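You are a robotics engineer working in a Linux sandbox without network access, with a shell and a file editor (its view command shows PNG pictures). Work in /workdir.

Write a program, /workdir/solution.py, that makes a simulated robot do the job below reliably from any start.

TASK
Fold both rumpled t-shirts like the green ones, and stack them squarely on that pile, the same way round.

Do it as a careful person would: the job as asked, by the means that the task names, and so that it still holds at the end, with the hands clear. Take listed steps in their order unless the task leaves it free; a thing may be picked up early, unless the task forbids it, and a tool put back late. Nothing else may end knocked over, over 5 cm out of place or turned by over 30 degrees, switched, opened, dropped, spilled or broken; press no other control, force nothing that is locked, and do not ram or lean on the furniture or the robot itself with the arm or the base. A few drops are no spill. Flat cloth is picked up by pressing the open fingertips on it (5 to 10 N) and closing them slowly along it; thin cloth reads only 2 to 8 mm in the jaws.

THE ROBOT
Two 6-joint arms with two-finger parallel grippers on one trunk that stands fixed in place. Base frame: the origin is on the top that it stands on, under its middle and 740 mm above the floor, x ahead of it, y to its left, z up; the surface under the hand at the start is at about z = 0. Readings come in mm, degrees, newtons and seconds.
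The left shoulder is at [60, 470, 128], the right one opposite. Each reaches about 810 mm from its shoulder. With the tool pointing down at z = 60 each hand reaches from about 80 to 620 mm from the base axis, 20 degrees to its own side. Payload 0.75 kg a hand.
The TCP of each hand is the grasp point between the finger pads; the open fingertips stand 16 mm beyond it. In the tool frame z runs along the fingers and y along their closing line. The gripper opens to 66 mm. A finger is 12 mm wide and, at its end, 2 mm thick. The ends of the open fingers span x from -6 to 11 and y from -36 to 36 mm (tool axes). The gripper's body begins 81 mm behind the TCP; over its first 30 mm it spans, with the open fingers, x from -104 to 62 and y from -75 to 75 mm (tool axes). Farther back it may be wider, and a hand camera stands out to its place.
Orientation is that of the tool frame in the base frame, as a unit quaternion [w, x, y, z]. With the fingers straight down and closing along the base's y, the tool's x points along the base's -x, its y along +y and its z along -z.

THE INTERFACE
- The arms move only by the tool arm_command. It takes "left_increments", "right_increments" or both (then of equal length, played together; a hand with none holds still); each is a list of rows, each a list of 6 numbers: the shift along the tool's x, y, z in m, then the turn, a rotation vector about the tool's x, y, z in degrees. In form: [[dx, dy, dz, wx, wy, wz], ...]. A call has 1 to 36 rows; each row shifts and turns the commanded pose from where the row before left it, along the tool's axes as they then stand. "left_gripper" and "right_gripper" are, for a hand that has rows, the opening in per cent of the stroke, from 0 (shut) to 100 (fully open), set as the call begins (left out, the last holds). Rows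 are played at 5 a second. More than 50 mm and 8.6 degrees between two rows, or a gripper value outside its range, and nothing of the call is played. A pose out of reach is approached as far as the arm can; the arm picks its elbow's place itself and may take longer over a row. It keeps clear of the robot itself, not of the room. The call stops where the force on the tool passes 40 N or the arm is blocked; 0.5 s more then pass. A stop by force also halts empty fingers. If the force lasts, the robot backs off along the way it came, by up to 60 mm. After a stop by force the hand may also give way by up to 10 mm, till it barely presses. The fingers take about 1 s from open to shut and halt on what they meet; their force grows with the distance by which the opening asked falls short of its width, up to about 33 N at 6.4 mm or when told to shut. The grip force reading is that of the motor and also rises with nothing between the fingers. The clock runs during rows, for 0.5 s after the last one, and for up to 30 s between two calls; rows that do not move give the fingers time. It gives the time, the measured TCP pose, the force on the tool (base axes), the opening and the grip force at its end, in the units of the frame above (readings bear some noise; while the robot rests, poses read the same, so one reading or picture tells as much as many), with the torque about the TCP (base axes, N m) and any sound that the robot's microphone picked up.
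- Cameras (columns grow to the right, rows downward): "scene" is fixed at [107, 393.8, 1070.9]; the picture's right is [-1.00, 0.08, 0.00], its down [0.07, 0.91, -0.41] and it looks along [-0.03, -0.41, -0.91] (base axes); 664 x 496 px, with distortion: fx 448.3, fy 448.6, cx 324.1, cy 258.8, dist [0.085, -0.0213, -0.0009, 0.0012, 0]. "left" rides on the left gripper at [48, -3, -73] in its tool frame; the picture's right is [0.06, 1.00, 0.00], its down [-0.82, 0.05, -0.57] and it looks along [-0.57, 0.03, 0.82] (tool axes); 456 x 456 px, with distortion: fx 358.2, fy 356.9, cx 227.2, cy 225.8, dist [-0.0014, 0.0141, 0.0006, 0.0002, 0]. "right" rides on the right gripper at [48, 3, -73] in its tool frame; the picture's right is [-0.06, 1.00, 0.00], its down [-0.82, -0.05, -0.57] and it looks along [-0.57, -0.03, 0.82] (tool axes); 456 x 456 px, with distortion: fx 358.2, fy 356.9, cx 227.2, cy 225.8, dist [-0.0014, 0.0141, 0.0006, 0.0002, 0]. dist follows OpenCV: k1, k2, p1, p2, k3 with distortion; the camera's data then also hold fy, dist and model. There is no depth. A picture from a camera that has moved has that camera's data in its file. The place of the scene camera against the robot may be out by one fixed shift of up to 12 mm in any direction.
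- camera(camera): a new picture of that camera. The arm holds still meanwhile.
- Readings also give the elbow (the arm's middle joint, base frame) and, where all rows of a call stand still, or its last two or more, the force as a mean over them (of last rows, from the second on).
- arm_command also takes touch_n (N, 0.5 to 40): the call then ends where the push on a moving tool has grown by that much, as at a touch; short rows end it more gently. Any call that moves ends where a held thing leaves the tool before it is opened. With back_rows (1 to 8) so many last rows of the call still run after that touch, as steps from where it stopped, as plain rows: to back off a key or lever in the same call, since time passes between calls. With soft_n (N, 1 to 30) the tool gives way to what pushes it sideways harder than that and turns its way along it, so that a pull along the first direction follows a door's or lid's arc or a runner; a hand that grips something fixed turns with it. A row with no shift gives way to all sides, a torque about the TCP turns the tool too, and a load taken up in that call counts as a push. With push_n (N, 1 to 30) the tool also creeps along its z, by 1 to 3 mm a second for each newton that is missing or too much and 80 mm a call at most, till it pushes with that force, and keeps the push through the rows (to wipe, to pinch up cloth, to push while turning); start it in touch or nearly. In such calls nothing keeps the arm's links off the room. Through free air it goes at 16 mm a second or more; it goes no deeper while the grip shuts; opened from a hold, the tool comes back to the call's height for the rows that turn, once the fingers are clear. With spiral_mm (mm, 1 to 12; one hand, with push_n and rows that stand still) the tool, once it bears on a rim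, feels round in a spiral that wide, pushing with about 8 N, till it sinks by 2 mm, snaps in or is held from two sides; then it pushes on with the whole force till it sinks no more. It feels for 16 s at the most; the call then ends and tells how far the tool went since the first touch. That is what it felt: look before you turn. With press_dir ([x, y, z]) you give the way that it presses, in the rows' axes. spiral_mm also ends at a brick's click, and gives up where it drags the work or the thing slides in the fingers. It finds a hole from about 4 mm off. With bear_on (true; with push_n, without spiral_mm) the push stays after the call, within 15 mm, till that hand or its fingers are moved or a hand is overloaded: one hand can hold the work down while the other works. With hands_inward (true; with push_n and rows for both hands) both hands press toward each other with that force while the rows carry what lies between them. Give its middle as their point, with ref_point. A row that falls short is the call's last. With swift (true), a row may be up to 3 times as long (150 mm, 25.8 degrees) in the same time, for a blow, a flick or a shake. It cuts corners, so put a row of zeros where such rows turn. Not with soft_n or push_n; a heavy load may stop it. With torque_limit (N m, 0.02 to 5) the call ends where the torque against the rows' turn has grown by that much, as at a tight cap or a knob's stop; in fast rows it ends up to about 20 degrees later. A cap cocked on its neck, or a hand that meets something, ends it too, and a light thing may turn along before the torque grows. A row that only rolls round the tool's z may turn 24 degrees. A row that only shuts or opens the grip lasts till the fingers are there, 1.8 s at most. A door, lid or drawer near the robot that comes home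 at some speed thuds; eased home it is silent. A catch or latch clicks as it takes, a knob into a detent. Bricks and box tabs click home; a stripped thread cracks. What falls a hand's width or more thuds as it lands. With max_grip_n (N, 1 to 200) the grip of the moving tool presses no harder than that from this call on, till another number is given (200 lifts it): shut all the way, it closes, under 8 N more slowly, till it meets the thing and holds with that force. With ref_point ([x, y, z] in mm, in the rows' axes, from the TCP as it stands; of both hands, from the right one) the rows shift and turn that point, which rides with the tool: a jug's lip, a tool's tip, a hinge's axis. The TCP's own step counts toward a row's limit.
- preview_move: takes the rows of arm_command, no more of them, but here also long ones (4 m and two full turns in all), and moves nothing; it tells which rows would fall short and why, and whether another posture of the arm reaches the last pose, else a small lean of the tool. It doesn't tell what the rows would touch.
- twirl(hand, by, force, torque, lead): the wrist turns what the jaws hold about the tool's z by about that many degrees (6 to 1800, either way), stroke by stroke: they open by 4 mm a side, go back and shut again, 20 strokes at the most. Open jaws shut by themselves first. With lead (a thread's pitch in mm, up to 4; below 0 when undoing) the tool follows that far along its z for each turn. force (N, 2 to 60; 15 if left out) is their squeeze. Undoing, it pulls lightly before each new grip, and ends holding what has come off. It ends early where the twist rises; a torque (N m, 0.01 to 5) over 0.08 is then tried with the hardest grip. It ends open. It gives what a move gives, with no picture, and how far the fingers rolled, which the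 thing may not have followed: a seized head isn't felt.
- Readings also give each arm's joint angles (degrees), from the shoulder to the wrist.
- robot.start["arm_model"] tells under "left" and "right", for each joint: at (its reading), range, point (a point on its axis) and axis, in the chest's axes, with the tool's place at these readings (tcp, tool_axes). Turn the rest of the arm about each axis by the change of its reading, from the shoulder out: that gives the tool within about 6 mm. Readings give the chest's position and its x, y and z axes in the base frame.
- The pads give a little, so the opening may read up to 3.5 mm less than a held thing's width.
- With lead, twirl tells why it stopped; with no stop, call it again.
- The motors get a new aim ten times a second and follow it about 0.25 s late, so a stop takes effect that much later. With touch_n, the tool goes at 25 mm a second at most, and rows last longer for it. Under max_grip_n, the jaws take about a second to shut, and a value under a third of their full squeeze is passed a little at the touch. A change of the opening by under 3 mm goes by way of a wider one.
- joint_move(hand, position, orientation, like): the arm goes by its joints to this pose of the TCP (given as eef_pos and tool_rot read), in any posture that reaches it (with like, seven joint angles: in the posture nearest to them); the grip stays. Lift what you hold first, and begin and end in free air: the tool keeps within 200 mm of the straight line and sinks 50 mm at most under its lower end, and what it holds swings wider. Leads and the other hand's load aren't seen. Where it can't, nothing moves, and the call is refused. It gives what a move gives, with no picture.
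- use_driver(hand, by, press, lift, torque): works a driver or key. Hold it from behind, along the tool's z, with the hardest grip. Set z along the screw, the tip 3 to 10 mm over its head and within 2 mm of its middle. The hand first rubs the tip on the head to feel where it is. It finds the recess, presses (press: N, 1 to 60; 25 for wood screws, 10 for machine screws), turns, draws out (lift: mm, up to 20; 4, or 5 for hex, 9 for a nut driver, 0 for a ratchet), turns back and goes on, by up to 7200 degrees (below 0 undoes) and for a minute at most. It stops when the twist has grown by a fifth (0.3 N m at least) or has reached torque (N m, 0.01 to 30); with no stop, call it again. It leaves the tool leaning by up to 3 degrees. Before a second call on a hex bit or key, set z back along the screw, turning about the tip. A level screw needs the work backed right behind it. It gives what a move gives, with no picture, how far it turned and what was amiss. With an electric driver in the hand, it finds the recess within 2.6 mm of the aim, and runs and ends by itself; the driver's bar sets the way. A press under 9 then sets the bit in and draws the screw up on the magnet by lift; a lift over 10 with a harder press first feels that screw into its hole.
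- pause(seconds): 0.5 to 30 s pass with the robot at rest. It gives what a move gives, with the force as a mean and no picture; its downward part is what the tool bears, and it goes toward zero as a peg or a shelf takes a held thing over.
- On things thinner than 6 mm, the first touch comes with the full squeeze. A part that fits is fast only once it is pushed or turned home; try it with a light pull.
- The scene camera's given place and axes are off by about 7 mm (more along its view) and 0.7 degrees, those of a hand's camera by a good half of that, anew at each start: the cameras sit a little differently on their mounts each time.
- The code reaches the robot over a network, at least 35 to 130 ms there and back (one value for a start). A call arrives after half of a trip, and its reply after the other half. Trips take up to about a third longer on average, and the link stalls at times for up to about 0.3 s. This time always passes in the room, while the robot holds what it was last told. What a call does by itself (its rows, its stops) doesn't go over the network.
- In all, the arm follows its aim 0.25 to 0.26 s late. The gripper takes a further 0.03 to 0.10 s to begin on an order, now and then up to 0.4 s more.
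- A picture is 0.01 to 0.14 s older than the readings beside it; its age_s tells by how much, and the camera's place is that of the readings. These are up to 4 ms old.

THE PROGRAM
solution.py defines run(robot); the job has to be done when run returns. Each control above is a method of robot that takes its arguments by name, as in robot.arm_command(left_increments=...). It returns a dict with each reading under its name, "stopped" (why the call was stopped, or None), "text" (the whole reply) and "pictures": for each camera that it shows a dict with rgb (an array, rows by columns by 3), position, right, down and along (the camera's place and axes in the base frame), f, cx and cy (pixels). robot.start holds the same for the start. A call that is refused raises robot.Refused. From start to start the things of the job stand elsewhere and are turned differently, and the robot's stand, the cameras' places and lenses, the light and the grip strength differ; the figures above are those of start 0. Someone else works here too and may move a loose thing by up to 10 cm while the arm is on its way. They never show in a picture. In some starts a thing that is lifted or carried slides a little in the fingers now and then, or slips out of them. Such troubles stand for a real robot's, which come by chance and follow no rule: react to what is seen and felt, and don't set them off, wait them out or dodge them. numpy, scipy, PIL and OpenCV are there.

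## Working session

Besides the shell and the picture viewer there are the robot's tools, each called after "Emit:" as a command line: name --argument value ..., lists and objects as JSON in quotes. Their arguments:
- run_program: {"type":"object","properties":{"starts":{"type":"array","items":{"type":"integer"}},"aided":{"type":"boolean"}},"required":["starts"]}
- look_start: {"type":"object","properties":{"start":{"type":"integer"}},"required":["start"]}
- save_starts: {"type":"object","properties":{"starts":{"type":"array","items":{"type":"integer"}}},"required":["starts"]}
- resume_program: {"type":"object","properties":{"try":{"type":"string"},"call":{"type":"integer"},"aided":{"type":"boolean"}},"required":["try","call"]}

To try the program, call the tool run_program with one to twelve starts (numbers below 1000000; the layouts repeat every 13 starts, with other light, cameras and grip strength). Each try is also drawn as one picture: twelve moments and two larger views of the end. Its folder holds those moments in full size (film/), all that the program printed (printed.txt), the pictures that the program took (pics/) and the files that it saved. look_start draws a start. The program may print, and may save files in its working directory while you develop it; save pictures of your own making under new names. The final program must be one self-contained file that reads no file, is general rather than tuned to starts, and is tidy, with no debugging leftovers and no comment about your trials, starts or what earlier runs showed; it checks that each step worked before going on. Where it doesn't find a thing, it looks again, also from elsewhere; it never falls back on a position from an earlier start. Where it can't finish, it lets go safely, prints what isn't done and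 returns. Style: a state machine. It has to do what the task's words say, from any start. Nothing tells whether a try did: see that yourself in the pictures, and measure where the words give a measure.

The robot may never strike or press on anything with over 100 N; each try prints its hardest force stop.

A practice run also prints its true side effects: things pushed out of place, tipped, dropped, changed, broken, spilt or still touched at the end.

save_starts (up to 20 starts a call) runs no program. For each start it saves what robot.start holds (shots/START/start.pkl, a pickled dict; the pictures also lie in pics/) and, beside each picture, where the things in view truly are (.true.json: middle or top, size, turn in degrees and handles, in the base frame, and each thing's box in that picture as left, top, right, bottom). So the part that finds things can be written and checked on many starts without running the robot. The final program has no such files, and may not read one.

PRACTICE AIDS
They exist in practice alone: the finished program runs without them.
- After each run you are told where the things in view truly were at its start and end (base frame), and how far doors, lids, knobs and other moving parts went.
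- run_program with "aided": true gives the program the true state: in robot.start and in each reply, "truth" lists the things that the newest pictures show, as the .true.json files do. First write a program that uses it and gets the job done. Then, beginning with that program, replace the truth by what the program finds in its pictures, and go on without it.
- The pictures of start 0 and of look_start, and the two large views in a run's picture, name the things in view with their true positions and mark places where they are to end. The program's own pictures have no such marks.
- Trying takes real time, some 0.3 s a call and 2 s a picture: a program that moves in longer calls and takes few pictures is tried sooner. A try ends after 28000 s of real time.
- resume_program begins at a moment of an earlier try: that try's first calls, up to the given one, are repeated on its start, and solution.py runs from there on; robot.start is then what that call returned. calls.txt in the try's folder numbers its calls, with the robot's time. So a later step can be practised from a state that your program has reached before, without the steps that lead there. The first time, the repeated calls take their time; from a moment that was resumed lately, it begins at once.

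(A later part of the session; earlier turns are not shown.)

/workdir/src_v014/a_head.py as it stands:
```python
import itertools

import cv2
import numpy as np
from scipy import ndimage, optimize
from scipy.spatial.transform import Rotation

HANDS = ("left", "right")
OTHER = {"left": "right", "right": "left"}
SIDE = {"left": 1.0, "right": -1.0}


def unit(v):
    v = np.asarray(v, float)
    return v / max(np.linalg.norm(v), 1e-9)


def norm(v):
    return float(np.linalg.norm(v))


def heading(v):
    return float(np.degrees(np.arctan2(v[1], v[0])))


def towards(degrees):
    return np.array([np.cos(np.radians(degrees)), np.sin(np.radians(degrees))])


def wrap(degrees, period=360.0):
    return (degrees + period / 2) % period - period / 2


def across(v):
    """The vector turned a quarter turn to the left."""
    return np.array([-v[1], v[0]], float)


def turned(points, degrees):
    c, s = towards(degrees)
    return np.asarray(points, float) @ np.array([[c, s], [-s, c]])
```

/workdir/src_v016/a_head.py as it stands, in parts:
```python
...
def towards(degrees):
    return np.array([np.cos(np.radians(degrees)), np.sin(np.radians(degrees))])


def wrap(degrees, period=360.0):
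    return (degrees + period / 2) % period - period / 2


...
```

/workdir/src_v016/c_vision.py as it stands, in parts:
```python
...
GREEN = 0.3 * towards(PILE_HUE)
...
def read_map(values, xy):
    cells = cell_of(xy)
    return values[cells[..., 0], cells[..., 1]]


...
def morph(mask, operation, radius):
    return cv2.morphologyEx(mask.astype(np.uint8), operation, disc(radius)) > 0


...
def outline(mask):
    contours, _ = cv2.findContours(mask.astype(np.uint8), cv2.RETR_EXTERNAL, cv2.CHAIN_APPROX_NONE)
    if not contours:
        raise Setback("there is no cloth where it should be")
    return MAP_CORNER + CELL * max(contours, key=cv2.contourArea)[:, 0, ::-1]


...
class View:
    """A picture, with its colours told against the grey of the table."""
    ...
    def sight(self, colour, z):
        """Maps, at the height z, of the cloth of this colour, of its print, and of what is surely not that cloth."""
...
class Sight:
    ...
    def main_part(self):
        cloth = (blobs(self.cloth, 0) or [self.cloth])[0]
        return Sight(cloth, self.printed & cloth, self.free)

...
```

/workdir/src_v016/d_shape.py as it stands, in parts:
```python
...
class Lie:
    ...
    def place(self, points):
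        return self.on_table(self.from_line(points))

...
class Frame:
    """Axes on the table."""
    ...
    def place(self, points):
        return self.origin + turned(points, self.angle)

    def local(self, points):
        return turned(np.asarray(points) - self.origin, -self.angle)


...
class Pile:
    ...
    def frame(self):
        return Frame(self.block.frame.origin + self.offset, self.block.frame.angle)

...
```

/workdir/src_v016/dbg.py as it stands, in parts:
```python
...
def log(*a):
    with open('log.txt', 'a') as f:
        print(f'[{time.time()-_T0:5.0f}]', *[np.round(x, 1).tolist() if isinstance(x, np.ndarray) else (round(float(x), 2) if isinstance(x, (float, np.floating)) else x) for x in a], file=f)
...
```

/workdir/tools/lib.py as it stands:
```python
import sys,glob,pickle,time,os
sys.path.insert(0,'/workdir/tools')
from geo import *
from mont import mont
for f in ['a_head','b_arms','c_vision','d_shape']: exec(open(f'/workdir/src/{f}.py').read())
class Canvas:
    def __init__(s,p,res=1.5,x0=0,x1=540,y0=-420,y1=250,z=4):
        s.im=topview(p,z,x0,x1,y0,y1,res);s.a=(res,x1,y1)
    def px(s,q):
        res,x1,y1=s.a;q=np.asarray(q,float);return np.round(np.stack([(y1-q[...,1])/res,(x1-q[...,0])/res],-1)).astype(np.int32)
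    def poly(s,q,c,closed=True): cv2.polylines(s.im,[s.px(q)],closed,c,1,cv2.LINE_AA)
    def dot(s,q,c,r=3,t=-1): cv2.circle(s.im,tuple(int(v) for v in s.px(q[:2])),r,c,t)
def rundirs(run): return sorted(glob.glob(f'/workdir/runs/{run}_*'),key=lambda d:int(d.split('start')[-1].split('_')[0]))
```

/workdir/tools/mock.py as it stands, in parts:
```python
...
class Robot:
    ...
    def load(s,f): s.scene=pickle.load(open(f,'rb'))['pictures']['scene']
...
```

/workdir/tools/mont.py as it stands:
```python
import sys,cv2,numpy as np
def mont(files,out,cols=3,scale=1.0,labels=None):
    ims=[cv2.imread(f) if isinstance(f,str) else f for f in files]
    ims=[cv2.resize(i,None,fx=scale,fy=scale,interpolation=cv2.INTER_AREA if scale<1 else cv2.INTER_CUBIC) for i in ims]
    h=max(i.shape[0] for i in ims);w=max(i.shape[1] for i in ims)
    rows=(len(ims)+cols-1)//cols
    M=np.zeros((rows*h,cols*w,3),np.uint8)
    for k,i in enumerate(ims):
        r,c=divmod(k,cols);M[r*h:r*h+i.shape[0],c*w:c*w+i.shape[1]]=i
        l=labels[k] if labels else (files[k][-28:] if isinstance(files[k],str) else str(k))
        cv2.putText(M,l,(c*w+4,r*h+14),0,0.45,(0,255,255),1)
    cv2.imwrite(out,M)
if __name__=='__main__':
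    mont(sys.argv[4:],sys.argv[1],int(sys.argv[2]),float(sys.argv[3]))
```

```bash
cd /workdir && cat > /tmp/s2.py <<'EOF'
exec(open('/workdir/tools/lib.py').read())
import re
def fit_known(sight,frame,size):
    unknown = morph(~(sight.cloth | sight.free), cv2.MORPH_OPEN, 6)
    line = outline(sight.cloth); line=line[~read_map(morph(unknown, cv2.MORPH_DILATE, 8), line)]
    start=np.r_[frame.origin,frame.angle]
    def mis(v): return np.r_[np.max(np.abs(Frame(v[:2],v[2]).local(line))-size/2,axis=1),(v-start)*[0.5,0.5,1]]
    v=optimize.least_squares(mis,start,loss='soft_l1',f_scale=4).x
    return Frame(v[:2],v[2]),line
ims=[];lab=[]
for st in (36,37,38,39,40,41,43,45):
    d=f'/workdir/runs/016_start{st}';cur=None;pics=[];ref=None
    for l in open(d+'/log.txt'):
        if 'STATE' in l: cur=l.split()[-1]
        m=re.search(r'#(\d+) pic (scene)',l)
        if m: pics.append((int(m[1]),m[2],cur))
        if '] packet' in l: size=np.array([float(x) for x in re.findall(r'-?\d+\.?\d*',l[8:])][3:5])
        if '] stacked' in l:
            L=lambda n:pickle.load(open(f'{d}/rec/{n:03d}_scene.pkl','rb'))
            n0=pics[1][0];p0=L(n0)['pictures']['scene'];s=View(p0).sight(GREEN,22).main_part()
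            gs=np.array([190,178]);ref,l0=fit_known(s,Frame((360,294),180),gs)
            n=[p for p in pics if p[2]=='stack'][-1][0];r=L(n);t=max((x for x in r['truth'] if 'corners' in x),key=lambda x:x['centre'][2])
            z=52 if t['name'][0]=='b' else 78;col=0.38*towards(150) if z==52 else 0.6*towards(-81)
            f,l1=fit_known(View(r['pictures']['scene']).sight(col,z).main_part(),ref,size-6)
            c=np.array(t['corners'])[:,:2]
            print(st,n,'est',(f.origin-ref.origin).round(),round(wrap(f.angle-ref.angle),1),'true',(c.mean(0)-(350,294)).round(),np.array(t['centre'][:2])-(350,294))
            for p,zz,ln,ff,sz in ((p0,22,l0,ref,gs),(r['pictures']['scene'],z,l1,f,size-6)):
                cv=Canvas(p,res=1.0,x0=ref.origin[0]//1-140,x1=ref.origin[0]//1+140,y0=ref.origin[1]//1-140,y1=ref.origin[1]//1+140,z=zz)
                B=np.array([[1, 1], [-1, 1], [-1, -1], [1, -1]])/2
                for q in ln[::3]: cv.dot(q,(0,0,255),1)
                cv.poly(ref.place(B*gs),(0,255,0));cv.poly(ff.place(B*sz),(0,255,255));ims.append(cv.im);lab.append(f'    s{st} #{n}')
mont(ims,'/workdir/pics/m1.png',6,1,lab)
EOF
python /tmp/s2.py
```

```text
36 218 est [ 3. 15.] -4.4 true [4. 8.] [6. 6.]
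36 403 est [-1.  2.] -8.5 true [-2.  0.] [4. 4.]
37 273 est [ 2. -4.] -5.4 true [ 3. -9.] [ 8. -4.]
38 435 est [-12.  17.] -2.6 true [-6. 12.] [-4. 13.]
39 302 est [ 8. -6.] -1.4 true [ 2. -9.] [ 12. -12.]
40 224 est [-3. -0.] -1.9 true [0. 0.] [6. 3.]
41 185 est [-8. 19.] -11.3 true [-0.  5.] [11.  6.]
41 426 est [ 1. 22.] -10.2 true [-0.  6.] [7. 9.]
43 306 est [3. 1.] 1.1 true [4. 2.] [ 8. -2.]
45 344 est [10. -1.] 4.0 true [12. -5.] [18. -4.]
```

View /workdir/pics/m1.png

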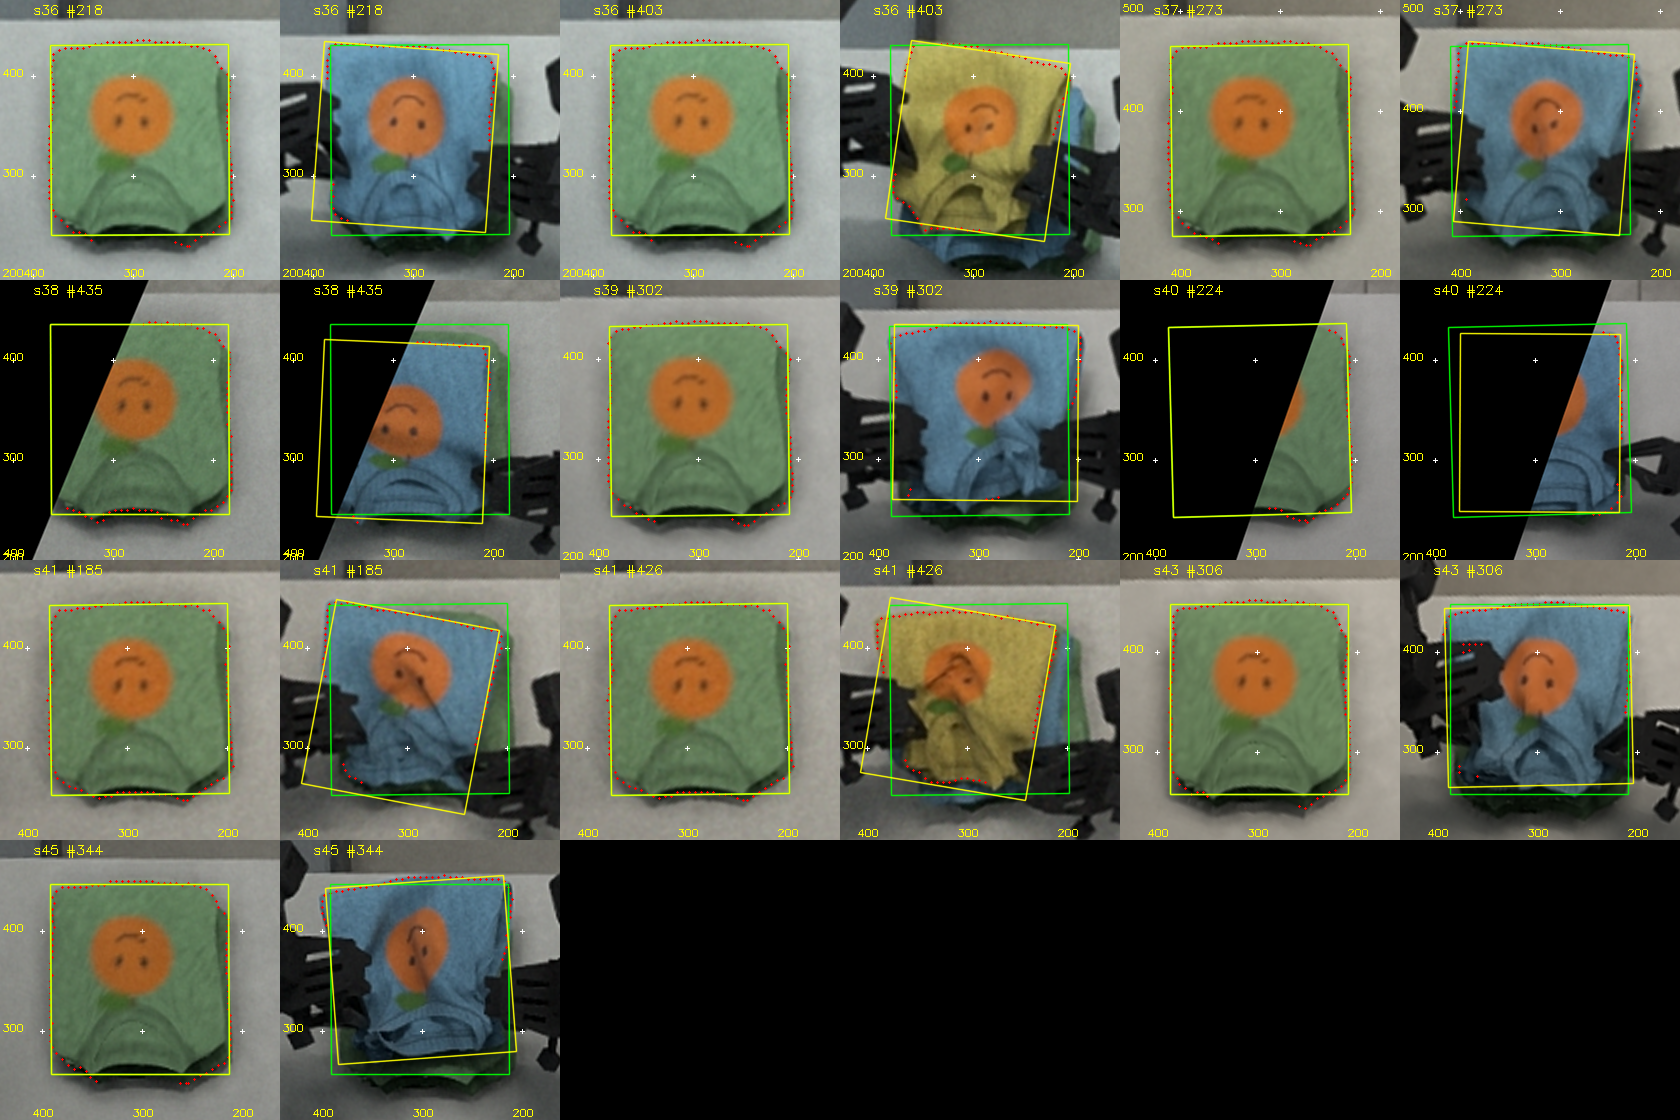

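```bash
cd /workdir; wc -l src/*; cat src/a_head.py src/b_arms.py
```

```text
   55 src/a_head.py
  273 src/b_arms.py
  263 src/c_vision.py
  224 src/d_shape.py
   63 src/dbg.py
   27 src/e1.py
   19 src/e2.py
   18 src/e3.py
   68 src/e4.py
  236 src/e_hands.py
  552 src/f_job.py
   66 src/lib0.py
   16 src/r13.py
   20 src/x1.py
 1900 total
import itertools
import re

import cv2
import numpy as np
from scipy import ndimage, optimize
from scipy.spatial.transform import Rotation

HANDS = ("left", "right")
OTHER = {"left": "right", "right": "left"}
SIDE = {"left": 1.0, "right": -1.0}


class Setback(Exception):
    """A step did not work, so the shirt has to be looked at anew."""


class Missed(Setback):
    """The cloth was not caught and lies much as it did, so the step may be tried again."""


class Blocked(Setback):
    """A move did not get to its end."""


def unit(v):
    v = np.asarray(v, float)
    return v / max(np.linalg.norm(v), 1e-9)


def norm(v):
    return float(np.linalg.norm(v))


def heading(v):
    return float(np.degrees(np.arctan2(v[1], v[0])))


def towards(degrees):
    return np.array([np.cos(np.radians(degrees)), np.sin(np.radians(degrees))])


def wrap(degrees, period=360.0):
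    return (degrees + period / 2) % period - period / 2


def across(v):
    """The vector turned a quarter turn to the left."""
    return np.array([-v[1], v[0]], float)


def turned(points, degrees):
    c, s = towards(degrees)
    return np.asarray(points, float) @ np.array([[c, s], [-s, c]])


# ---------------------------------------------------------------- the arms
# A pose is [x, y, z, yaw, lean, sway] in mm and degrees, and x, y, z is the
# point between the fingertips. Upright, the fingers point down, the hand camera
# looks toward the heading yaw, and the jaws close across that heading. Lean
# tips the fingers away from the arm's shoulder, sway tips them to its left.

UPPER_ARM, FOREARM, HAND_LENGTH, FULL_REACH = 306.0, 300.0, 216.0, 800.0
FINGERTIPS = np.array([2.0, 0.0, 16.0])
STROKE, MARGIN = 66.0, 16.0
HAND_BALLS = np.array([[0, 0, -15, 22], [0, 0, -55, 35], [0, 55, -112, 26], [0, -55, -112, 26], [-82, 0, -115, 28],
                       [-45, 0, -115, 35], [45, 0, -100, 30], [0, 0, -125, 50], [0, 0, -175, 45]], float)


def pose(xy, z, yaw, lean=0.0, sway=0.0):
    return np.array([xy[0], xy[1], z, yaw, lean, sway], float)


def tipping(lean, sway, bearing):
    x, y = turned([lean, sway], bearing)
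    return Rotation.from_rotvec([y, -x, 0.0], degrees=True).as_matrix()


class Arms:
    """Keeps the commanded poses and turns way points into rows."""

    def __init__(self, robot):
        self.robot = robot
        self.reading = robot.start
        chest = np.array(robot.start["chest position"])
        self.shoulder = {h: chest + robot.start["arm_model"][h]["point"][1] for h in HANDS}
        self.aim = {h: self.measured(h) for h in HANDS}
        self.sent = dict(self.aim)
        self.jaws = {h: STROKE for h in HANDS}
        self.obstacle = None

    def axes(self, hand):
        w, x, y, z = self.reading[hand + "_tool_rot"]
        return Rotation.from_quat([x, y, z, w]).as_matrix()

    def tips(self, hand):
        return self.reading[hand + "_eef_pos"] + self.axes(hand) @ FINGERTIPS

    def opening(self, hand):
        return self.reading[hand + "_opening"]

    def push(self, hand):
        return self.reading[hand + "_contact_force"][2]

    def bearing(self, hand, xy):
        return heading(np.asarray(xy[:2]) - self.shoulder[hand][:2])

    def radius(self, hand, xy):
        return norm(np.asarray(xy[:2]) - self.shoulder[hand][:2])

    def tool_axes(self, hand, p):
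        spin = Rotation.from_euler("z", p[3], degrees=True).as_matrix()
        return tipping(p[4], p[5], self.bearing(hand, p)) @ spin @ np.diag([-1.0, 1.0, -1.0])

    def measured(self, hand):
        tips, axes = self.tips(hand), self.axes(hand)
        bearing = self.bearing(hand, tips)
        lean, sway = turned(unit(axes[:2, 2]), -bearing) * np.degrees(np.arccos(np.clip(-axes[2, 2], -1, 1)))
        yaw = heading(-(tipping(lean, sway, bearing).T @ axes)[:, 0])
        by_joints = bearing + SIDE[hand] * self.reading[hand + "_joint angles"][6]
        return pose(tips, tips[2], by_joints + wrap(yaw - by_joints), lean, sway)

    def lag(self, hand):
        """How far the soft joints have left the hand short of its commanded pose."""
        most = np.array([22.0, 22.0, 42.0, 5.0, 5.0, 5.0])
        return np.clip(self.sent[hand] - self.measured(hand), -most, most)

    def resync(self, hand):
        """Stops and presses shift the robot's commanded pose; at rest in free air it lies just above the reading."""
        self.sent[hand] = self.measured(hand) + [0, 0, 5, 0, 0, 0]

    def links(self, hand, p, leans):
        """For the pose with each of these leans: the fingers' direction, and the wrist and elbow from the shoulder."""
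        tilt = np.radians(turned(np.c_[leans, np.full(len(leans), p[5])], self.bearing(hand, p)))
        angle = np.linalg.norm(tilt, axis=1)
        fingers = np.c_[tilt * np.sinc(angle / np.pi)[:, None], -np.cos(angle)]
        wrist = p[:3] - HAND_LENGTH * fingers - self.shoulder[hand]
        span = np.linalg.norm(wrist, axis=1)
        radius = np.linalg.norm(wrist[:, :2], axis=1)
        bend = np.arccos(np.clip((UPPER_ARM ** 2 + span ** 2 - FOREARM ** 2) / (2 * UPPER_ARM * span), -1, 1))
        pitch = np.arctan2(radius, wrist[:, 2]) - bend
        return fingers, wrist, UPPER_ARM * np.c_[wrist[:, :2] * (np.sin(pitch) / radius)[:, None], np.cos(pitch)]

    def strain(self, hand, p, leans):
        """How far (mm or degrees) the pose, with each of these leans, is beyond what the arm does with ease."""
        fingers, wrist, elbow = self.links(hand, p, leans)
        out = wrist[:, :2] / np.linalg.norm(wrist[:, :2], axis=1)[:, None]
        wrist_bend = np.degrees(np.arccos(np.clip(((wrist - elbow) * fingers).sum(1) / FOREARM, -1, 1)))
        # The back of the upper arm stays over the table, since walls may stand beyond it.
        behind = np.maximum(25 - 0.96 * (elbow[:, :2] * out).sum(1) + 0.19 * elbow[:, 2], 0)
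        beside = behind * np.abs(out[:, 1]) + 55 * np.abs(out[:, 0])
        ahead = wrist[:, :2] @ towards(self.bearing(hand, p))
        span = np.linalg.norm(wrist, axis=1)
        # A straight wrist cannot steer the hand, so the fingers always point lower than the forearm.
        droop = np.degrees(np.arcsin(np.clip((wrist - elbow)[:, 2] / FOREARM, -1, 1)) - np.arcsin(fingers[:, 2]))
        return np.max([span - 580, 150 - ahead, wrist_bend - 118, 5 * (13 - droop), behind - 200, beside - 105, 0 * span], axis=0)

    def forearm_roll(self, hand, p):
        fingers, wrist, elbow = (v[0] for v in self.links(hand, p, [p[4]]))
        left = np.r_[across(unit(wrist[:2])), 0.0]
        return abs(heading([fingers @ np.cross(left, unit(wrist - elbow)), fingers @ left]))

    def balls(self, hand, p):
        """The arm in this pose as a row of balls: x, y, z and radius."""
        _, wrist, elbow = (v[0] for v in self.links(hand, p, [p[4]]))
        arm = self.shoulder[hand] + np.vstack([np.linspace(wrist, elbow, 7), np.linspace(elbow, np.zeros(3), 7)])
        return np.vstack([np.c_[p[:3] + HAND_BALLS[:, :3] @ self.tool_axes(hand, p).T, HAND_BALLS[:, 3]],
                          np.c_[arm, np.full(len(arm), 42.0)]])

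    def clearance(self, poses):
        """The least gap between the arms in these poses, and between them and the trunk."""
        balls = [self.balls(hand, p) for hand, p in poses.items()]
        gaps = [np.min(np.linalg.norm(b[:, :2], axis=1) - b[:, 3] - np.where(b[:, 2] < 50, 52, 22)) for b in balls]
        if len(balls) == 2:
            a, b = balls
            gaps.append(np.min(np.linalg.norm(a[:, None, :3] - b[:, :3], axis=2) - a[:, None, 3] - b[:, 3]) - 12)
        return min(gaps)

    def crowding(self, hand, p):
        """How deep the hand in this pose would be in the obstacle."""
        balls = self.balls(hand, p)
        return max(0.0, np.max(balls[:, 3] - self.obstacle.distance(balls[:, :3]))) if self.obstacle else 0.0

    def nearest_hand(self, xy):
        return min(HANDS, key=lambda h: self.radius(h, xy))

    def tipped(self, hand, xy, z, yaw, tilt):
        """The pose in which the fingers are tipped toward the direction of tilt, by as many degrees as it is long."""
        return pose(xy, z, yaw, *turned(tilt, -self.bearing(hand, xy)))

    def tilt(self, hand):
        return turned(self.aim[hand][4:], self.bearing(hand, self.aim[hand]))

    def postures(self, hand, xy, level, closing, care, slant, twists=(-100, 100)):
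        """Poses at this place, best first, each with what speaks against it.

        The jaws should close along the heading closing; care tells how much that matters.
        The line from one fingertip to the other rises toward that heading by slant degrees.
        """
        bearing = self.bearing(hand, xy)
        found = []
        for twist in [0.0, *(wrap(closing + 90 - bearing) + np.arange(-360, 361, 15))]:
            awry = wrap(bearing + twist + 90 - closing, 180.0)
            for pitch in range(-40, 61, 10) if twists[0] <= twist <= twists[1] else ():
                tilt = pitch * towards(bearing + twist) + slant * towards(closing + awry)
                p = self.tipped(hand, xy, level + 22.0, bearing + twist, tilt)
                if self.strain(hand, p, [p[4]])[0] == 0 and (abs(p[5]) < 1 or self.forearm_roll(hand, p) < 50):
                    crowding = self.crowding(hand, p - [0, 0, 15, 0, 0, 0])
                    found.append((care * awry ** 2 + pitch ** 2 + 0.05 * twist ** 2 + 8 * crowding ** 2, p))
        return sorted((f for f in found if self.clearance({hand: f[1]}) > MARGIN), key=lambda f: f[0])

    def best_postures(self, options):
        """Of each hand's postures, those that go best together, with their cost; None if none do."""
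        for choice in sorted(itertools.product(*options.values()), key=lambda c: sum(f[0] for f in c))[:3000]:
            poses = {hand: f[1] for hand, f in zip(options, choice)}
            if self.clearance({**self.sent, **poses}) > MARGIN:
                return poses, sum(f[0] for f in choice)
        return None, np.inf

    def within_reach(self, hand, p):
        """The pose, with its lean changed as little as it takes for the arm to get there."""
        out = p[:3] - self.shoulder[hand]
        p = p - np.r_[unit(out[:2]) * max(0.0, norm(out) - FULL_REACH), 0, 0, 0, 0]
        leans = p[4] + np.arange(-120.0, 120.5, 0.5)
        leans = leans[(leans > -50) & (leans < 115)]
        best = np.argmin(self.strain(hand, p, leans) * 100 + np.abs(leans - p[4]))
        return np.r_[p[:4], leans[best], p[5]]

    def can_follow(self, ways):
        """Whether the hands can go through these way points without meeting anything or twisting too far."""
        for points in zip(*(np.concatenate([np.linspace(a, b, 5) for a, b in zip(w, w[1:])]) for w in ways.values())):
            poses = {h: self.within_reach(h, p) for h, p in zip(ways, points)}
            if self.clearance(poses) < -8 or any(abs(p[3] - self.bearing(h, p)) > 160 for h, p in poses.items()):
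                return False
        return True

    def between(self, hand, a, b, share, swing):
        p = a + (b - a) * share
        if swing:
            radius = self.radius(hand, a) * (1 - share) + self.radius(hand, b) * share
            bearing = self.bearing(hand, a) * (1 - share) + self.bearing(hand, b) * share
            p[:2] = self.shoulder[hand][:2] + radius * towards(bearing)
        return self.within_reach(hand, p)

    def plan(self, ways, speed, swing):
        """Poses, one a row, that take the hands through their way points in step."""
        rows = {h: [] for h in ways}
        start = dict(self.aim)
        shares = np.linspace(0, 1, 13)
        for ends in zip(*ways.values()):
            ends = dict(zip(ways, ends))
            cost = np.full(len(shares) - 1, 1e-6)
            for h in ways:
                steps = np.diff([self.between(h, start[h], ends[h], s, swing) for s in shares], axis=0)
                cost = np.max([cost, np.linalg.norm(steps[:, :3], axis=1) / (speed / 5),
                               np.linalg.norm(steps[:, 3:], axis=1) / max(7.5, speed / 32)], axis=0)
            total = np.r_[0, np.cumsum(cost)]
            count = max(1, int(np.ceil(total[-1] - 0.02)))
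            for share in np.interp(np.linspace(0, total[-1], count + 1)[1:], total, shares):
                for h in ways:
                    rows[h].append(self.between(h, start[h], ends[h], share, swing))
            start.update(ends)
        return rows

    def increments(self, rows, most_shift, most_turn):
        """Rows for arm_command; a step that is too long for one row is split."""
        out = {h: [] for h in rows}
        last = dict(self.sent)
        for poses in zip(*rows.values()):
            steps = {}
            for h, p in zip(rows, poses):
                old, new = self.tool_axes(h, last[h]), self.tool_axes(h, p)
                steps[h] = (old, p[:3] - last[h][:3] - (new - old) @ FINGERTIPS,
                            Rotation.from_matrix(old.T @ new).as_rotvec(degrees=True))
                last[h] = p
            parts = 1 + int(max(max(norm(s) / most_shift, norm(t) / most_turn) for _, s, t in steps.values()))
            for h, (axes, shift, turn) in steps.items():
                for _ in range(parts):
                    out[h].append(np.r_[axes.T @ shift / 1000 / parts, turn / parts].tolist())
                    axes = axes @ Rotation.from_rotvec(turn / parts, degrees=True).as_matrix()
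        return out

    def move(self, ways, speed=230.0, swing=False, jaws=None, wait=0, **options):
        """Takes each hand through its way point or list of them; jaws gives openings in mm.

        Tells whether a touch that was asked for ended the move, and raises Blocked if anything else did.
        """
        ways = {h: np.atleast_2d(w).astype(float) for h, w in ways.items()}
        poses = self.plan(ways, speed, swing)
        scale = 3 if options.get("swift") else 1
        rows = self.increments(poses, 49.8 * scale, 8.55 * scale)
        before = dict(self.sent)
        for h in ways:
            rows[h] += [[0.0] * 6] * wait
            self.aim[h], self.sent[h] = ways[h][-1], poses[h][-1]
            if jaws and h in jaws:
                self.jaws[h] = jaws[h]
                options[h + "_gripper"] = float(np.clip(100 * jaws[h] / STROKE, 0, 100))
        for first in range(0, len(next(iter(rows.values()))), 36):
            part = {h + "_increments": r[first:first + 36] for h, r in rows.items()}
            self.reading = self.robot.arm_command(**part, **options)
            why = self.reading["stopped"]
            if why and "as was asked" in why:
                for h in ways:
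                    self.aim[h] = self.sent[h] = self.nearest_on_way(h, [before[h]] + poses[h])
                return True
            shortfalls = re.findall(r"(\w+) hand out of reach.*?short by ([\d.]+) mm and ([\d.]+) deg", self.reading["text"])
            if why or any(max(float(mm), float(degrees)) > 20 for _, mm, degrees in shortfalls):
                for h in ways:
                    self.aim[h] = self.sent[h] = self.measured(h)
                raise Blocked(why or "a pose was out of reach")
            for hand, _, _ in shortfalls:
                self.resync(hand)
        return False

    def nearest_on_way(self, hand, way):
        dense = np.concatenate([np.linspace(a, b, 30) for a, b in zip(way, way[1:])])
        return dense[np.argmin(np.linalg.norm(dense[:, :3] - self.tips(hand), axis=1))]

    def stay(self, hands, **options):
        return self.move({h: self.aim[h] for h in hands}, **options)

    def shifted(self, hand, xy=(0.0, 0.0), z=0.0, tilt=(0.0, 0.0)):
        return self.aim[hand] + np.r_[xy[:2], z, 0.0, turned(tilt, -self.bearing(hand, self.aim[hand]))]

    def at_height(self, hand, z):
        return self.shifted(hand, z=z - self.aim[hand][2])
```

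```bash
cd /workdir; cat src/c_vision.py
```

```text
# ---------------------------------------------------------------- the cameras
# Pictures are laid onto a map of the table: rows run along x, columns along y.

CELL = 2.0
MAP_CORNER = np.array([-260.0, -720.0])
MAP_XY = MAP_CORNER + CELL * np.moveaxis(np.mgrid[:440, :670], 0, -1)
PRINT_HUE, PILE_HUE = -49.0, -128.0
GREEN = 0.3 * towards(PILE_HUE)


def cell_of(xy):
    return np.clip(np.round((np.asarray(xy) - MAP_CORNER) / CELL).astype(int), 0, np.array(MAP_XY.shape[:2]) - 1)


def read_map(values, xy):
    cells = cell_of(xy)
    return values[cells[..., 0], cells[..., 1]]


def disc(radius):
    size = 2 * int(round(radius / CELL)) + 1
    return cv2.getStructuringElement(cv2.MORPH_ELLIPSE, (size, size))


def morph(mask, operation, radius):
    return cv2.morphologyEx(mask.astype(np.uint8), operation, disc(radius)) > 0


def area(mask):
    return float(mask.sum()) * CELL ** 2


def blobs(mask, least_area):
    """The connected parts of a map, largest first."""
    _, labels, stats, _ = cv2.connectedComponentsWithStats(mask.astype(np.uint8))
    order = 1 + np.argsort(-stats[1:, cv2.CC_STAT_AREA])
    return [labels == k for k in order if stats[k, cv2.CC_STAT_AREA] * CELL ** 2 >= least_area]


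def outline(mask):
    contours, _ = cv2.findContours(mask.astype(np.uint8), cv2.RETR_EXTERNAL, cv2.CHAIN_APPROX_NONE)
    if not contours:
        raise Setback("there is no cloth where it should be")
    return MAP_CORNER + CELL * max(contours, key=cv2.contourArea)[:, 0, ::-1]


def deepest(mask):
    """The place that lies farthest inside a map's cloth."""
    return MAP_XY.reshape(-1, 2)[np.argmax(ndimage.distance_transform_edt(mask))]


class View:
    """A picture, with its colours told against the grey of the table."""

    def __init__(self, picture, shift=0.0):
        self.picture = picture
        self.position = np.array(picture["position"], float) + shift
        self.axes = np.array([picture["right"], picture["down"], picture["along"]], float)
        self.focal = np.array([picture["f"], picture.get("fy", picture["f"])])
        self.centre = np.array([picture["cx"], picture["cy"]])
        self.rgb = cv2.GaussianBlur(np.asarray(picture["rgb"], np.float32), (0, 0), 0.7)
        logs = np.log(self.rgb + 4)
        self.chroma = logs[..., [0, 2]] - logs[..., [1]]
        self.light = self.rgb.max(axis=2)
        plain = (np.linalg.norm(self.chroma, axis=2) < 0.22) & (self.light > 60)
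        if plain.sum() > 500:
            plain &= self.light >= np.percentile(self.light[plain], 60)
            self.chroma -= np.median(self.chroma[plain], axis=0)
            self.light /= np.median(self.light[plain])
        else:
            self.light /= np.percentile(self.light, 95)

    def pixels(self, points):
        x, y, z = np.moveaxis((points - self.position) @ self.axes.T, -1, 0)
        x, y = x / np.maximum(z, 1e-3), y / np.maximum(z, 1e-3)
        k1, k2, p1, p2, k3 = self.picture.get("dist", np.zeros(5))
        x, y = np.clip(x, -1.3, 1.3), np.clip(y, -1.1, 1.1)
        r2 = x * x + y * y
        gain = 1 + r2 * (k1 + r2 * (k2 + r2 * k3))
        bent = np.stack([x * gain + 2 * p1 * x * y + p2 * (r2 + 2 * x * x),
                         y * gain + 2 * p2 * x * y + p1 * (r2 + 2 * y * y)], axis=-1)
        return bent * self.focal + self.centre

    def mapped(self, image, z):
        uv = self.pixels(np.dstack([MAP_XY, np.full(MAP_XY.shape[:2], z)])).astype(np.float32)
        return cv2.remap(np.asarray(image, np.float32), uv[..., 0], uv[..., 1], cv2.INTER_LINEAR)

    def coloured(self, hue, least, spread=22.0):
        along, aside = self.chroma @ towards(hue), np.abs(self.chroma @ towards(hue + 90))
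        return (along > least) & (aside < along * np.tan(np.radians(spread))) & (self.light > 0.17)

    def print_centre(self, colour, z):
        """The middle of the round print on cloth of this colour, from as much of its rim as shows; or None."""
        printed = ndimage.binary_fill_holes(self.sight(colour, z).printed)
        if area(printed) < 2500:
            return None
        rim = outline(printed)
        rim = rim[read_map(morph(self.mapped(self.cloth(colour), z) > 0.5, cv2.MORPH_DILATE, 6), rim)]
        start = np.r_[MAP_XY[printed].mean(axis=0), np.sqrt(area(printed) / np.pi)]
        return optimize.least_squares(lambda v: np.r_[np.linalg.norm(rim - v[:2], axis=1) - v[2], 0.1 * (v - start)],
                                      start, loss="soft_l1").x[:2]

    def cloth(self, colour):
        return self.coloured(heading(colour), 0.45 * norm(colour))

    def sight(self, colour, z):
        """Maps, at the height z, of the cloth of this colour, of its print, and of what is surely not that cloth."""
        orange = self.coloured(PRINT_HUE, 0.5, 15.0)
        cloth = self.cloth(colour)
        free = ~cloth & (self.light > 0.4)
        cloth, orange, free = np.moveaxis(self.mapped(np.dstack([cloth, orange, free]), z) > 0.5, -1, 0)
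        parts = blobs(morph(cloth, cv2.MORPH_OPEN, 2), 300)
        parts = [part for part in parts if morph(part, cv2.MORPH_ERODE, 6).any()]
        cloth = np.any(parts, axis=0) if parts else np.zeros_like(cloth)
        near = morph(cloth, cv2.MORPH_DILATE, 6)
        printed = np.zeros_like(cloth)
        for spot in blobs(orange, 40):
            if (spot & near).any():
                printed |= spot
        cloth |= morph(cloth | printed, cv2.MORPH_CLOSE, 14) & morph(printed, cv2.MORPH_DILATE, 30)
        return Sight(ndimage.binary_fill_holes(cloth), printed, free)


class Sight:
    """Where a shirt shows on the map of the table."""

    def __init__(self, cloth, printed, free):
        self.cloth, self.printed, self.free = cloth, printed, free & ~cloth
        self.signed = self.cloth.astype(np.float32) - self.free

    def main_part(self):
        cloth = (blobs(self.cloth, 0) or [self.cloth])[0]
        return Sight(cloth, self.printed & cloth, self.free)

    def hidden_share(self, ignored=False):
        """How much of the outline may be the edge of something in the way."""
        if area(self.cloth) < 3000:
            return 1.0
        unknown = morph(~(self.cloth | self.free | ignored), cv2.MORPH_OPEN, 8)
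        return float(np.mean(read_map(morph(unknown, cv2.MORPH_DILATE, 6), outline(self.cloth))))

    def has_moved_since(self, before):
        near = morph(before.cloth, cv2.MORPH_DILATE, 60)
        return area(morph(self.cloth & before.free & near, cv2.MORPH_OPEN, 6)) > 1200

    def patched(self, where, other, shift):
        """This sight, with one part of it taken from another that lies off by the shift."""
        def patch(name):
            return np.where(where, ndimage.shift(getattr(other, name), -shift / CELL, order=0), getattr(self, name))
        return Sight(patch("cloth"), patch("printed"), patch("free"))


def mount_error(arms, hand, picture):
    """Where the hand's camera truly sits against its given place (tool axes), from the open fingertips that it sees."""
    view, axes = View(picture), arms.axes(hand)
    half = arms.opening(hand) / 2 + 0.2
    corners = arms.tips(hand) + np.array([[6.0, -half, 0.0], [6.0, half, 0.0]]) @ axes.T
    seen = []
    for (u, v), inward in zip(view.pixels(corners).astype(int) - 45, (1, -1)):
        window = view.light[v:v + 91, u:u + 91]
        dark, bright = np.percentile(window, [5, 70])
        rows, columns = np.nonzero(blobs(window < dark + 0.3 * (bright - dark), 0)[0])
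        best = np.argmax(0.6 * inward * columns - rows)
        seen.append([u + columns[best], v + rows[best]])

    def misfit(error):
        return np.r_[(view.pixels(corners - axes @ error) - seen).ravel() / 2.0, error / 3.0]

    return optimize.least_squares(misfit, np.zeros(3)).x


def match(near, far, spot, guess, leeway, radius=40.0):
    """The shift that takes the sight from afar onto the one from near by, round a spot of the near one.

    Also gives the share of that neighbourhood in which the two then agree.
    """
    size, slack = int(2 * radius / CELL), 30
    row, column = (np.asarray(spot) - MAP_CORNER) / CELL
    centre = (np.asarray(spot) - guess - MAP_CORNER) / CELL
    wide = cv2.getRectSubPix(far.signed, (2 * (size + slack) + 1,) * 2, (float(centre[1]), float(centre[0])))
    steps = CELL * np.moveaxis(np.mgrid[-slack:slack + 1, -slack:slack + 1], 0, -1)
    weight = np.exp(-0.5 * ((CELL * np.mgrid[-size:size + 1, -size:size + 1]) ** 2).sum(0) / radius ** 2)
    results = []
    for turn in (-6.0, -3.0, 0.0, 3.0, 6.0):
        warp = cv2.getRotationMatrix2D((float(column), float(row)), turn, 1.0)
        warp[:, 2] += [size - column, size - row]
        patch = (cv2.warpAffine(near.signed, warp, weight.shape) * weight).astype(np.float32)
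        agree = cv2.matchTemplate(wide, patch, cv2.TM_CCORR) / max(np.abs(patch).sum(), 1.0)
        score = agree - 0.01 * (steps ** 2).sum(-1) / leeway ** 2 - 0.0002 * turn ** 2
        best = np.unravel_index(np.argmax(score), score.shape)
        results.append((score[best], guess - steps[best], (1 + agree[best]) / 2))
    return max(results, key=lambda r: r[0])[1:]


class Eyes:
    """Takes pictures, and learns how far each arm's readings lie from the scene camera's map."""

    def __init__(self, robot, arms):
        self.robot, self.arms = robot, arms
        self.mount = {h: mount_error(arms, h, robot.start["pictures"][h]) for h in HANDS}
        self.offsets = []
        scene = View(robot.start["pictures"]["scene"])
        self.scene_camera = scene.position
        self.off_scene = morph(scene.mapped(np.ones_like(scene.light), 0.0) < 0.5, cv2.MORPH_DILATE, 10)

    def view(self, camera):
        picture = self.robot.camera(camera=camera)["pictures"][camera]
        return View(picture, self.arms.axes(camera) @ self.mount[camera] if camera in HANDS else 0.0)

    def offset(self, hand, xy):
        """What to add to a place on the map to get this arm there, and how unsure that is."""
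        def likeness(a, b):
            near = np.exp(-0.5 * norm(a[1] - b[1]) ** 2 / 500.0 ** 2)
            return near * (15.0 ** 2 + (a[0] == b[0]) * 10.0 ** 2)

        query = (hand, np.asarray(xy[:2], float))
        if not self.offsets:
            return np.zeros(2), np.sqrt(likeness(query, query))
        among = np.array([[likeness(a, b) for b in self.offsets] for a in self.offsets])
        toward = np.array([likeness(query, a) for a in self.offsets])
        weights = np.linalg.solve(among + np.diag([a[3] ** 2 for a in self.offsets]), toward)
        return weights @ [a[2] for a in self.offsets], np.sqrt(likeness(query, query) - weights @ toward)

    def for_arm(self, hand, xy):
        return np.asarray(xy[:2], float) + self.offset(hand, xy)[0]

    def for_map(self, hand, xy):
        return np.asarray(xy[:2], float) - self.offset(hand, xy)[0]

    def learn(self, hand, xy, offset, doubt):
        self.offsets.append((hand, np.array(xy[:2], float), np.array(offset, float), doubt))


def find_colours(view):
    """The colours of the rumpled shirts: large, strongly coloured patches that are not the green pile."""
    strong = (np.linalg.norm(view.chroma, axis=2) > 0.3) & (view.light > 0.4)
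    strong &= ~view.coloured(PILE_HUE, 0.1) & ~view.coloured(PRINT_HUE, 0.1, 19.0)
    chroma = view.mapped(view.chroma, 20.0)
    patches = blobs(morph(view.mapped(strong, 20.0) > 0.5, cv2.MORPH_OPEN, 8), 3000)
    colours = []
    for patch in patches:
        colour = np.median(chroma[patch], axis=0)
        if all(abs(wrap(heading(colour) - heading(c))) > 25 for c in colours):
            colours.append(colour)
    return colours


def corners_of(sight, size=30.0):
    """Tips of the outline that point into free table: (place, inward direction, share of cloth round it)."""
    if not sight.cloth.any():
        return []
    kernel = disc(size).astype(np.float32) / disc(size).sum()
    line = outline(sight.cloth)
    share = 1 - read_map(cv2.filter2D(sight.free.astype(np.float32), -1, kernel), line)
    share = ndimage.gaussian_filter1d(share, 1.5, mode="wrap")
    points = MAP_XY[sight.cloth]
    found = []
    for k in np.nonzero((share == ndimage.minimum_filter1d(share, 21, mode="wrap")) & (share < 0.45))[0]:
        round_it = points[np.linalg.norm(points - line[k], axis=1) < 1.3 * size]
        found.append((line[k], unit(round_it.mean(axis=0) - line[k]), float(share[k])))
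    return found
```

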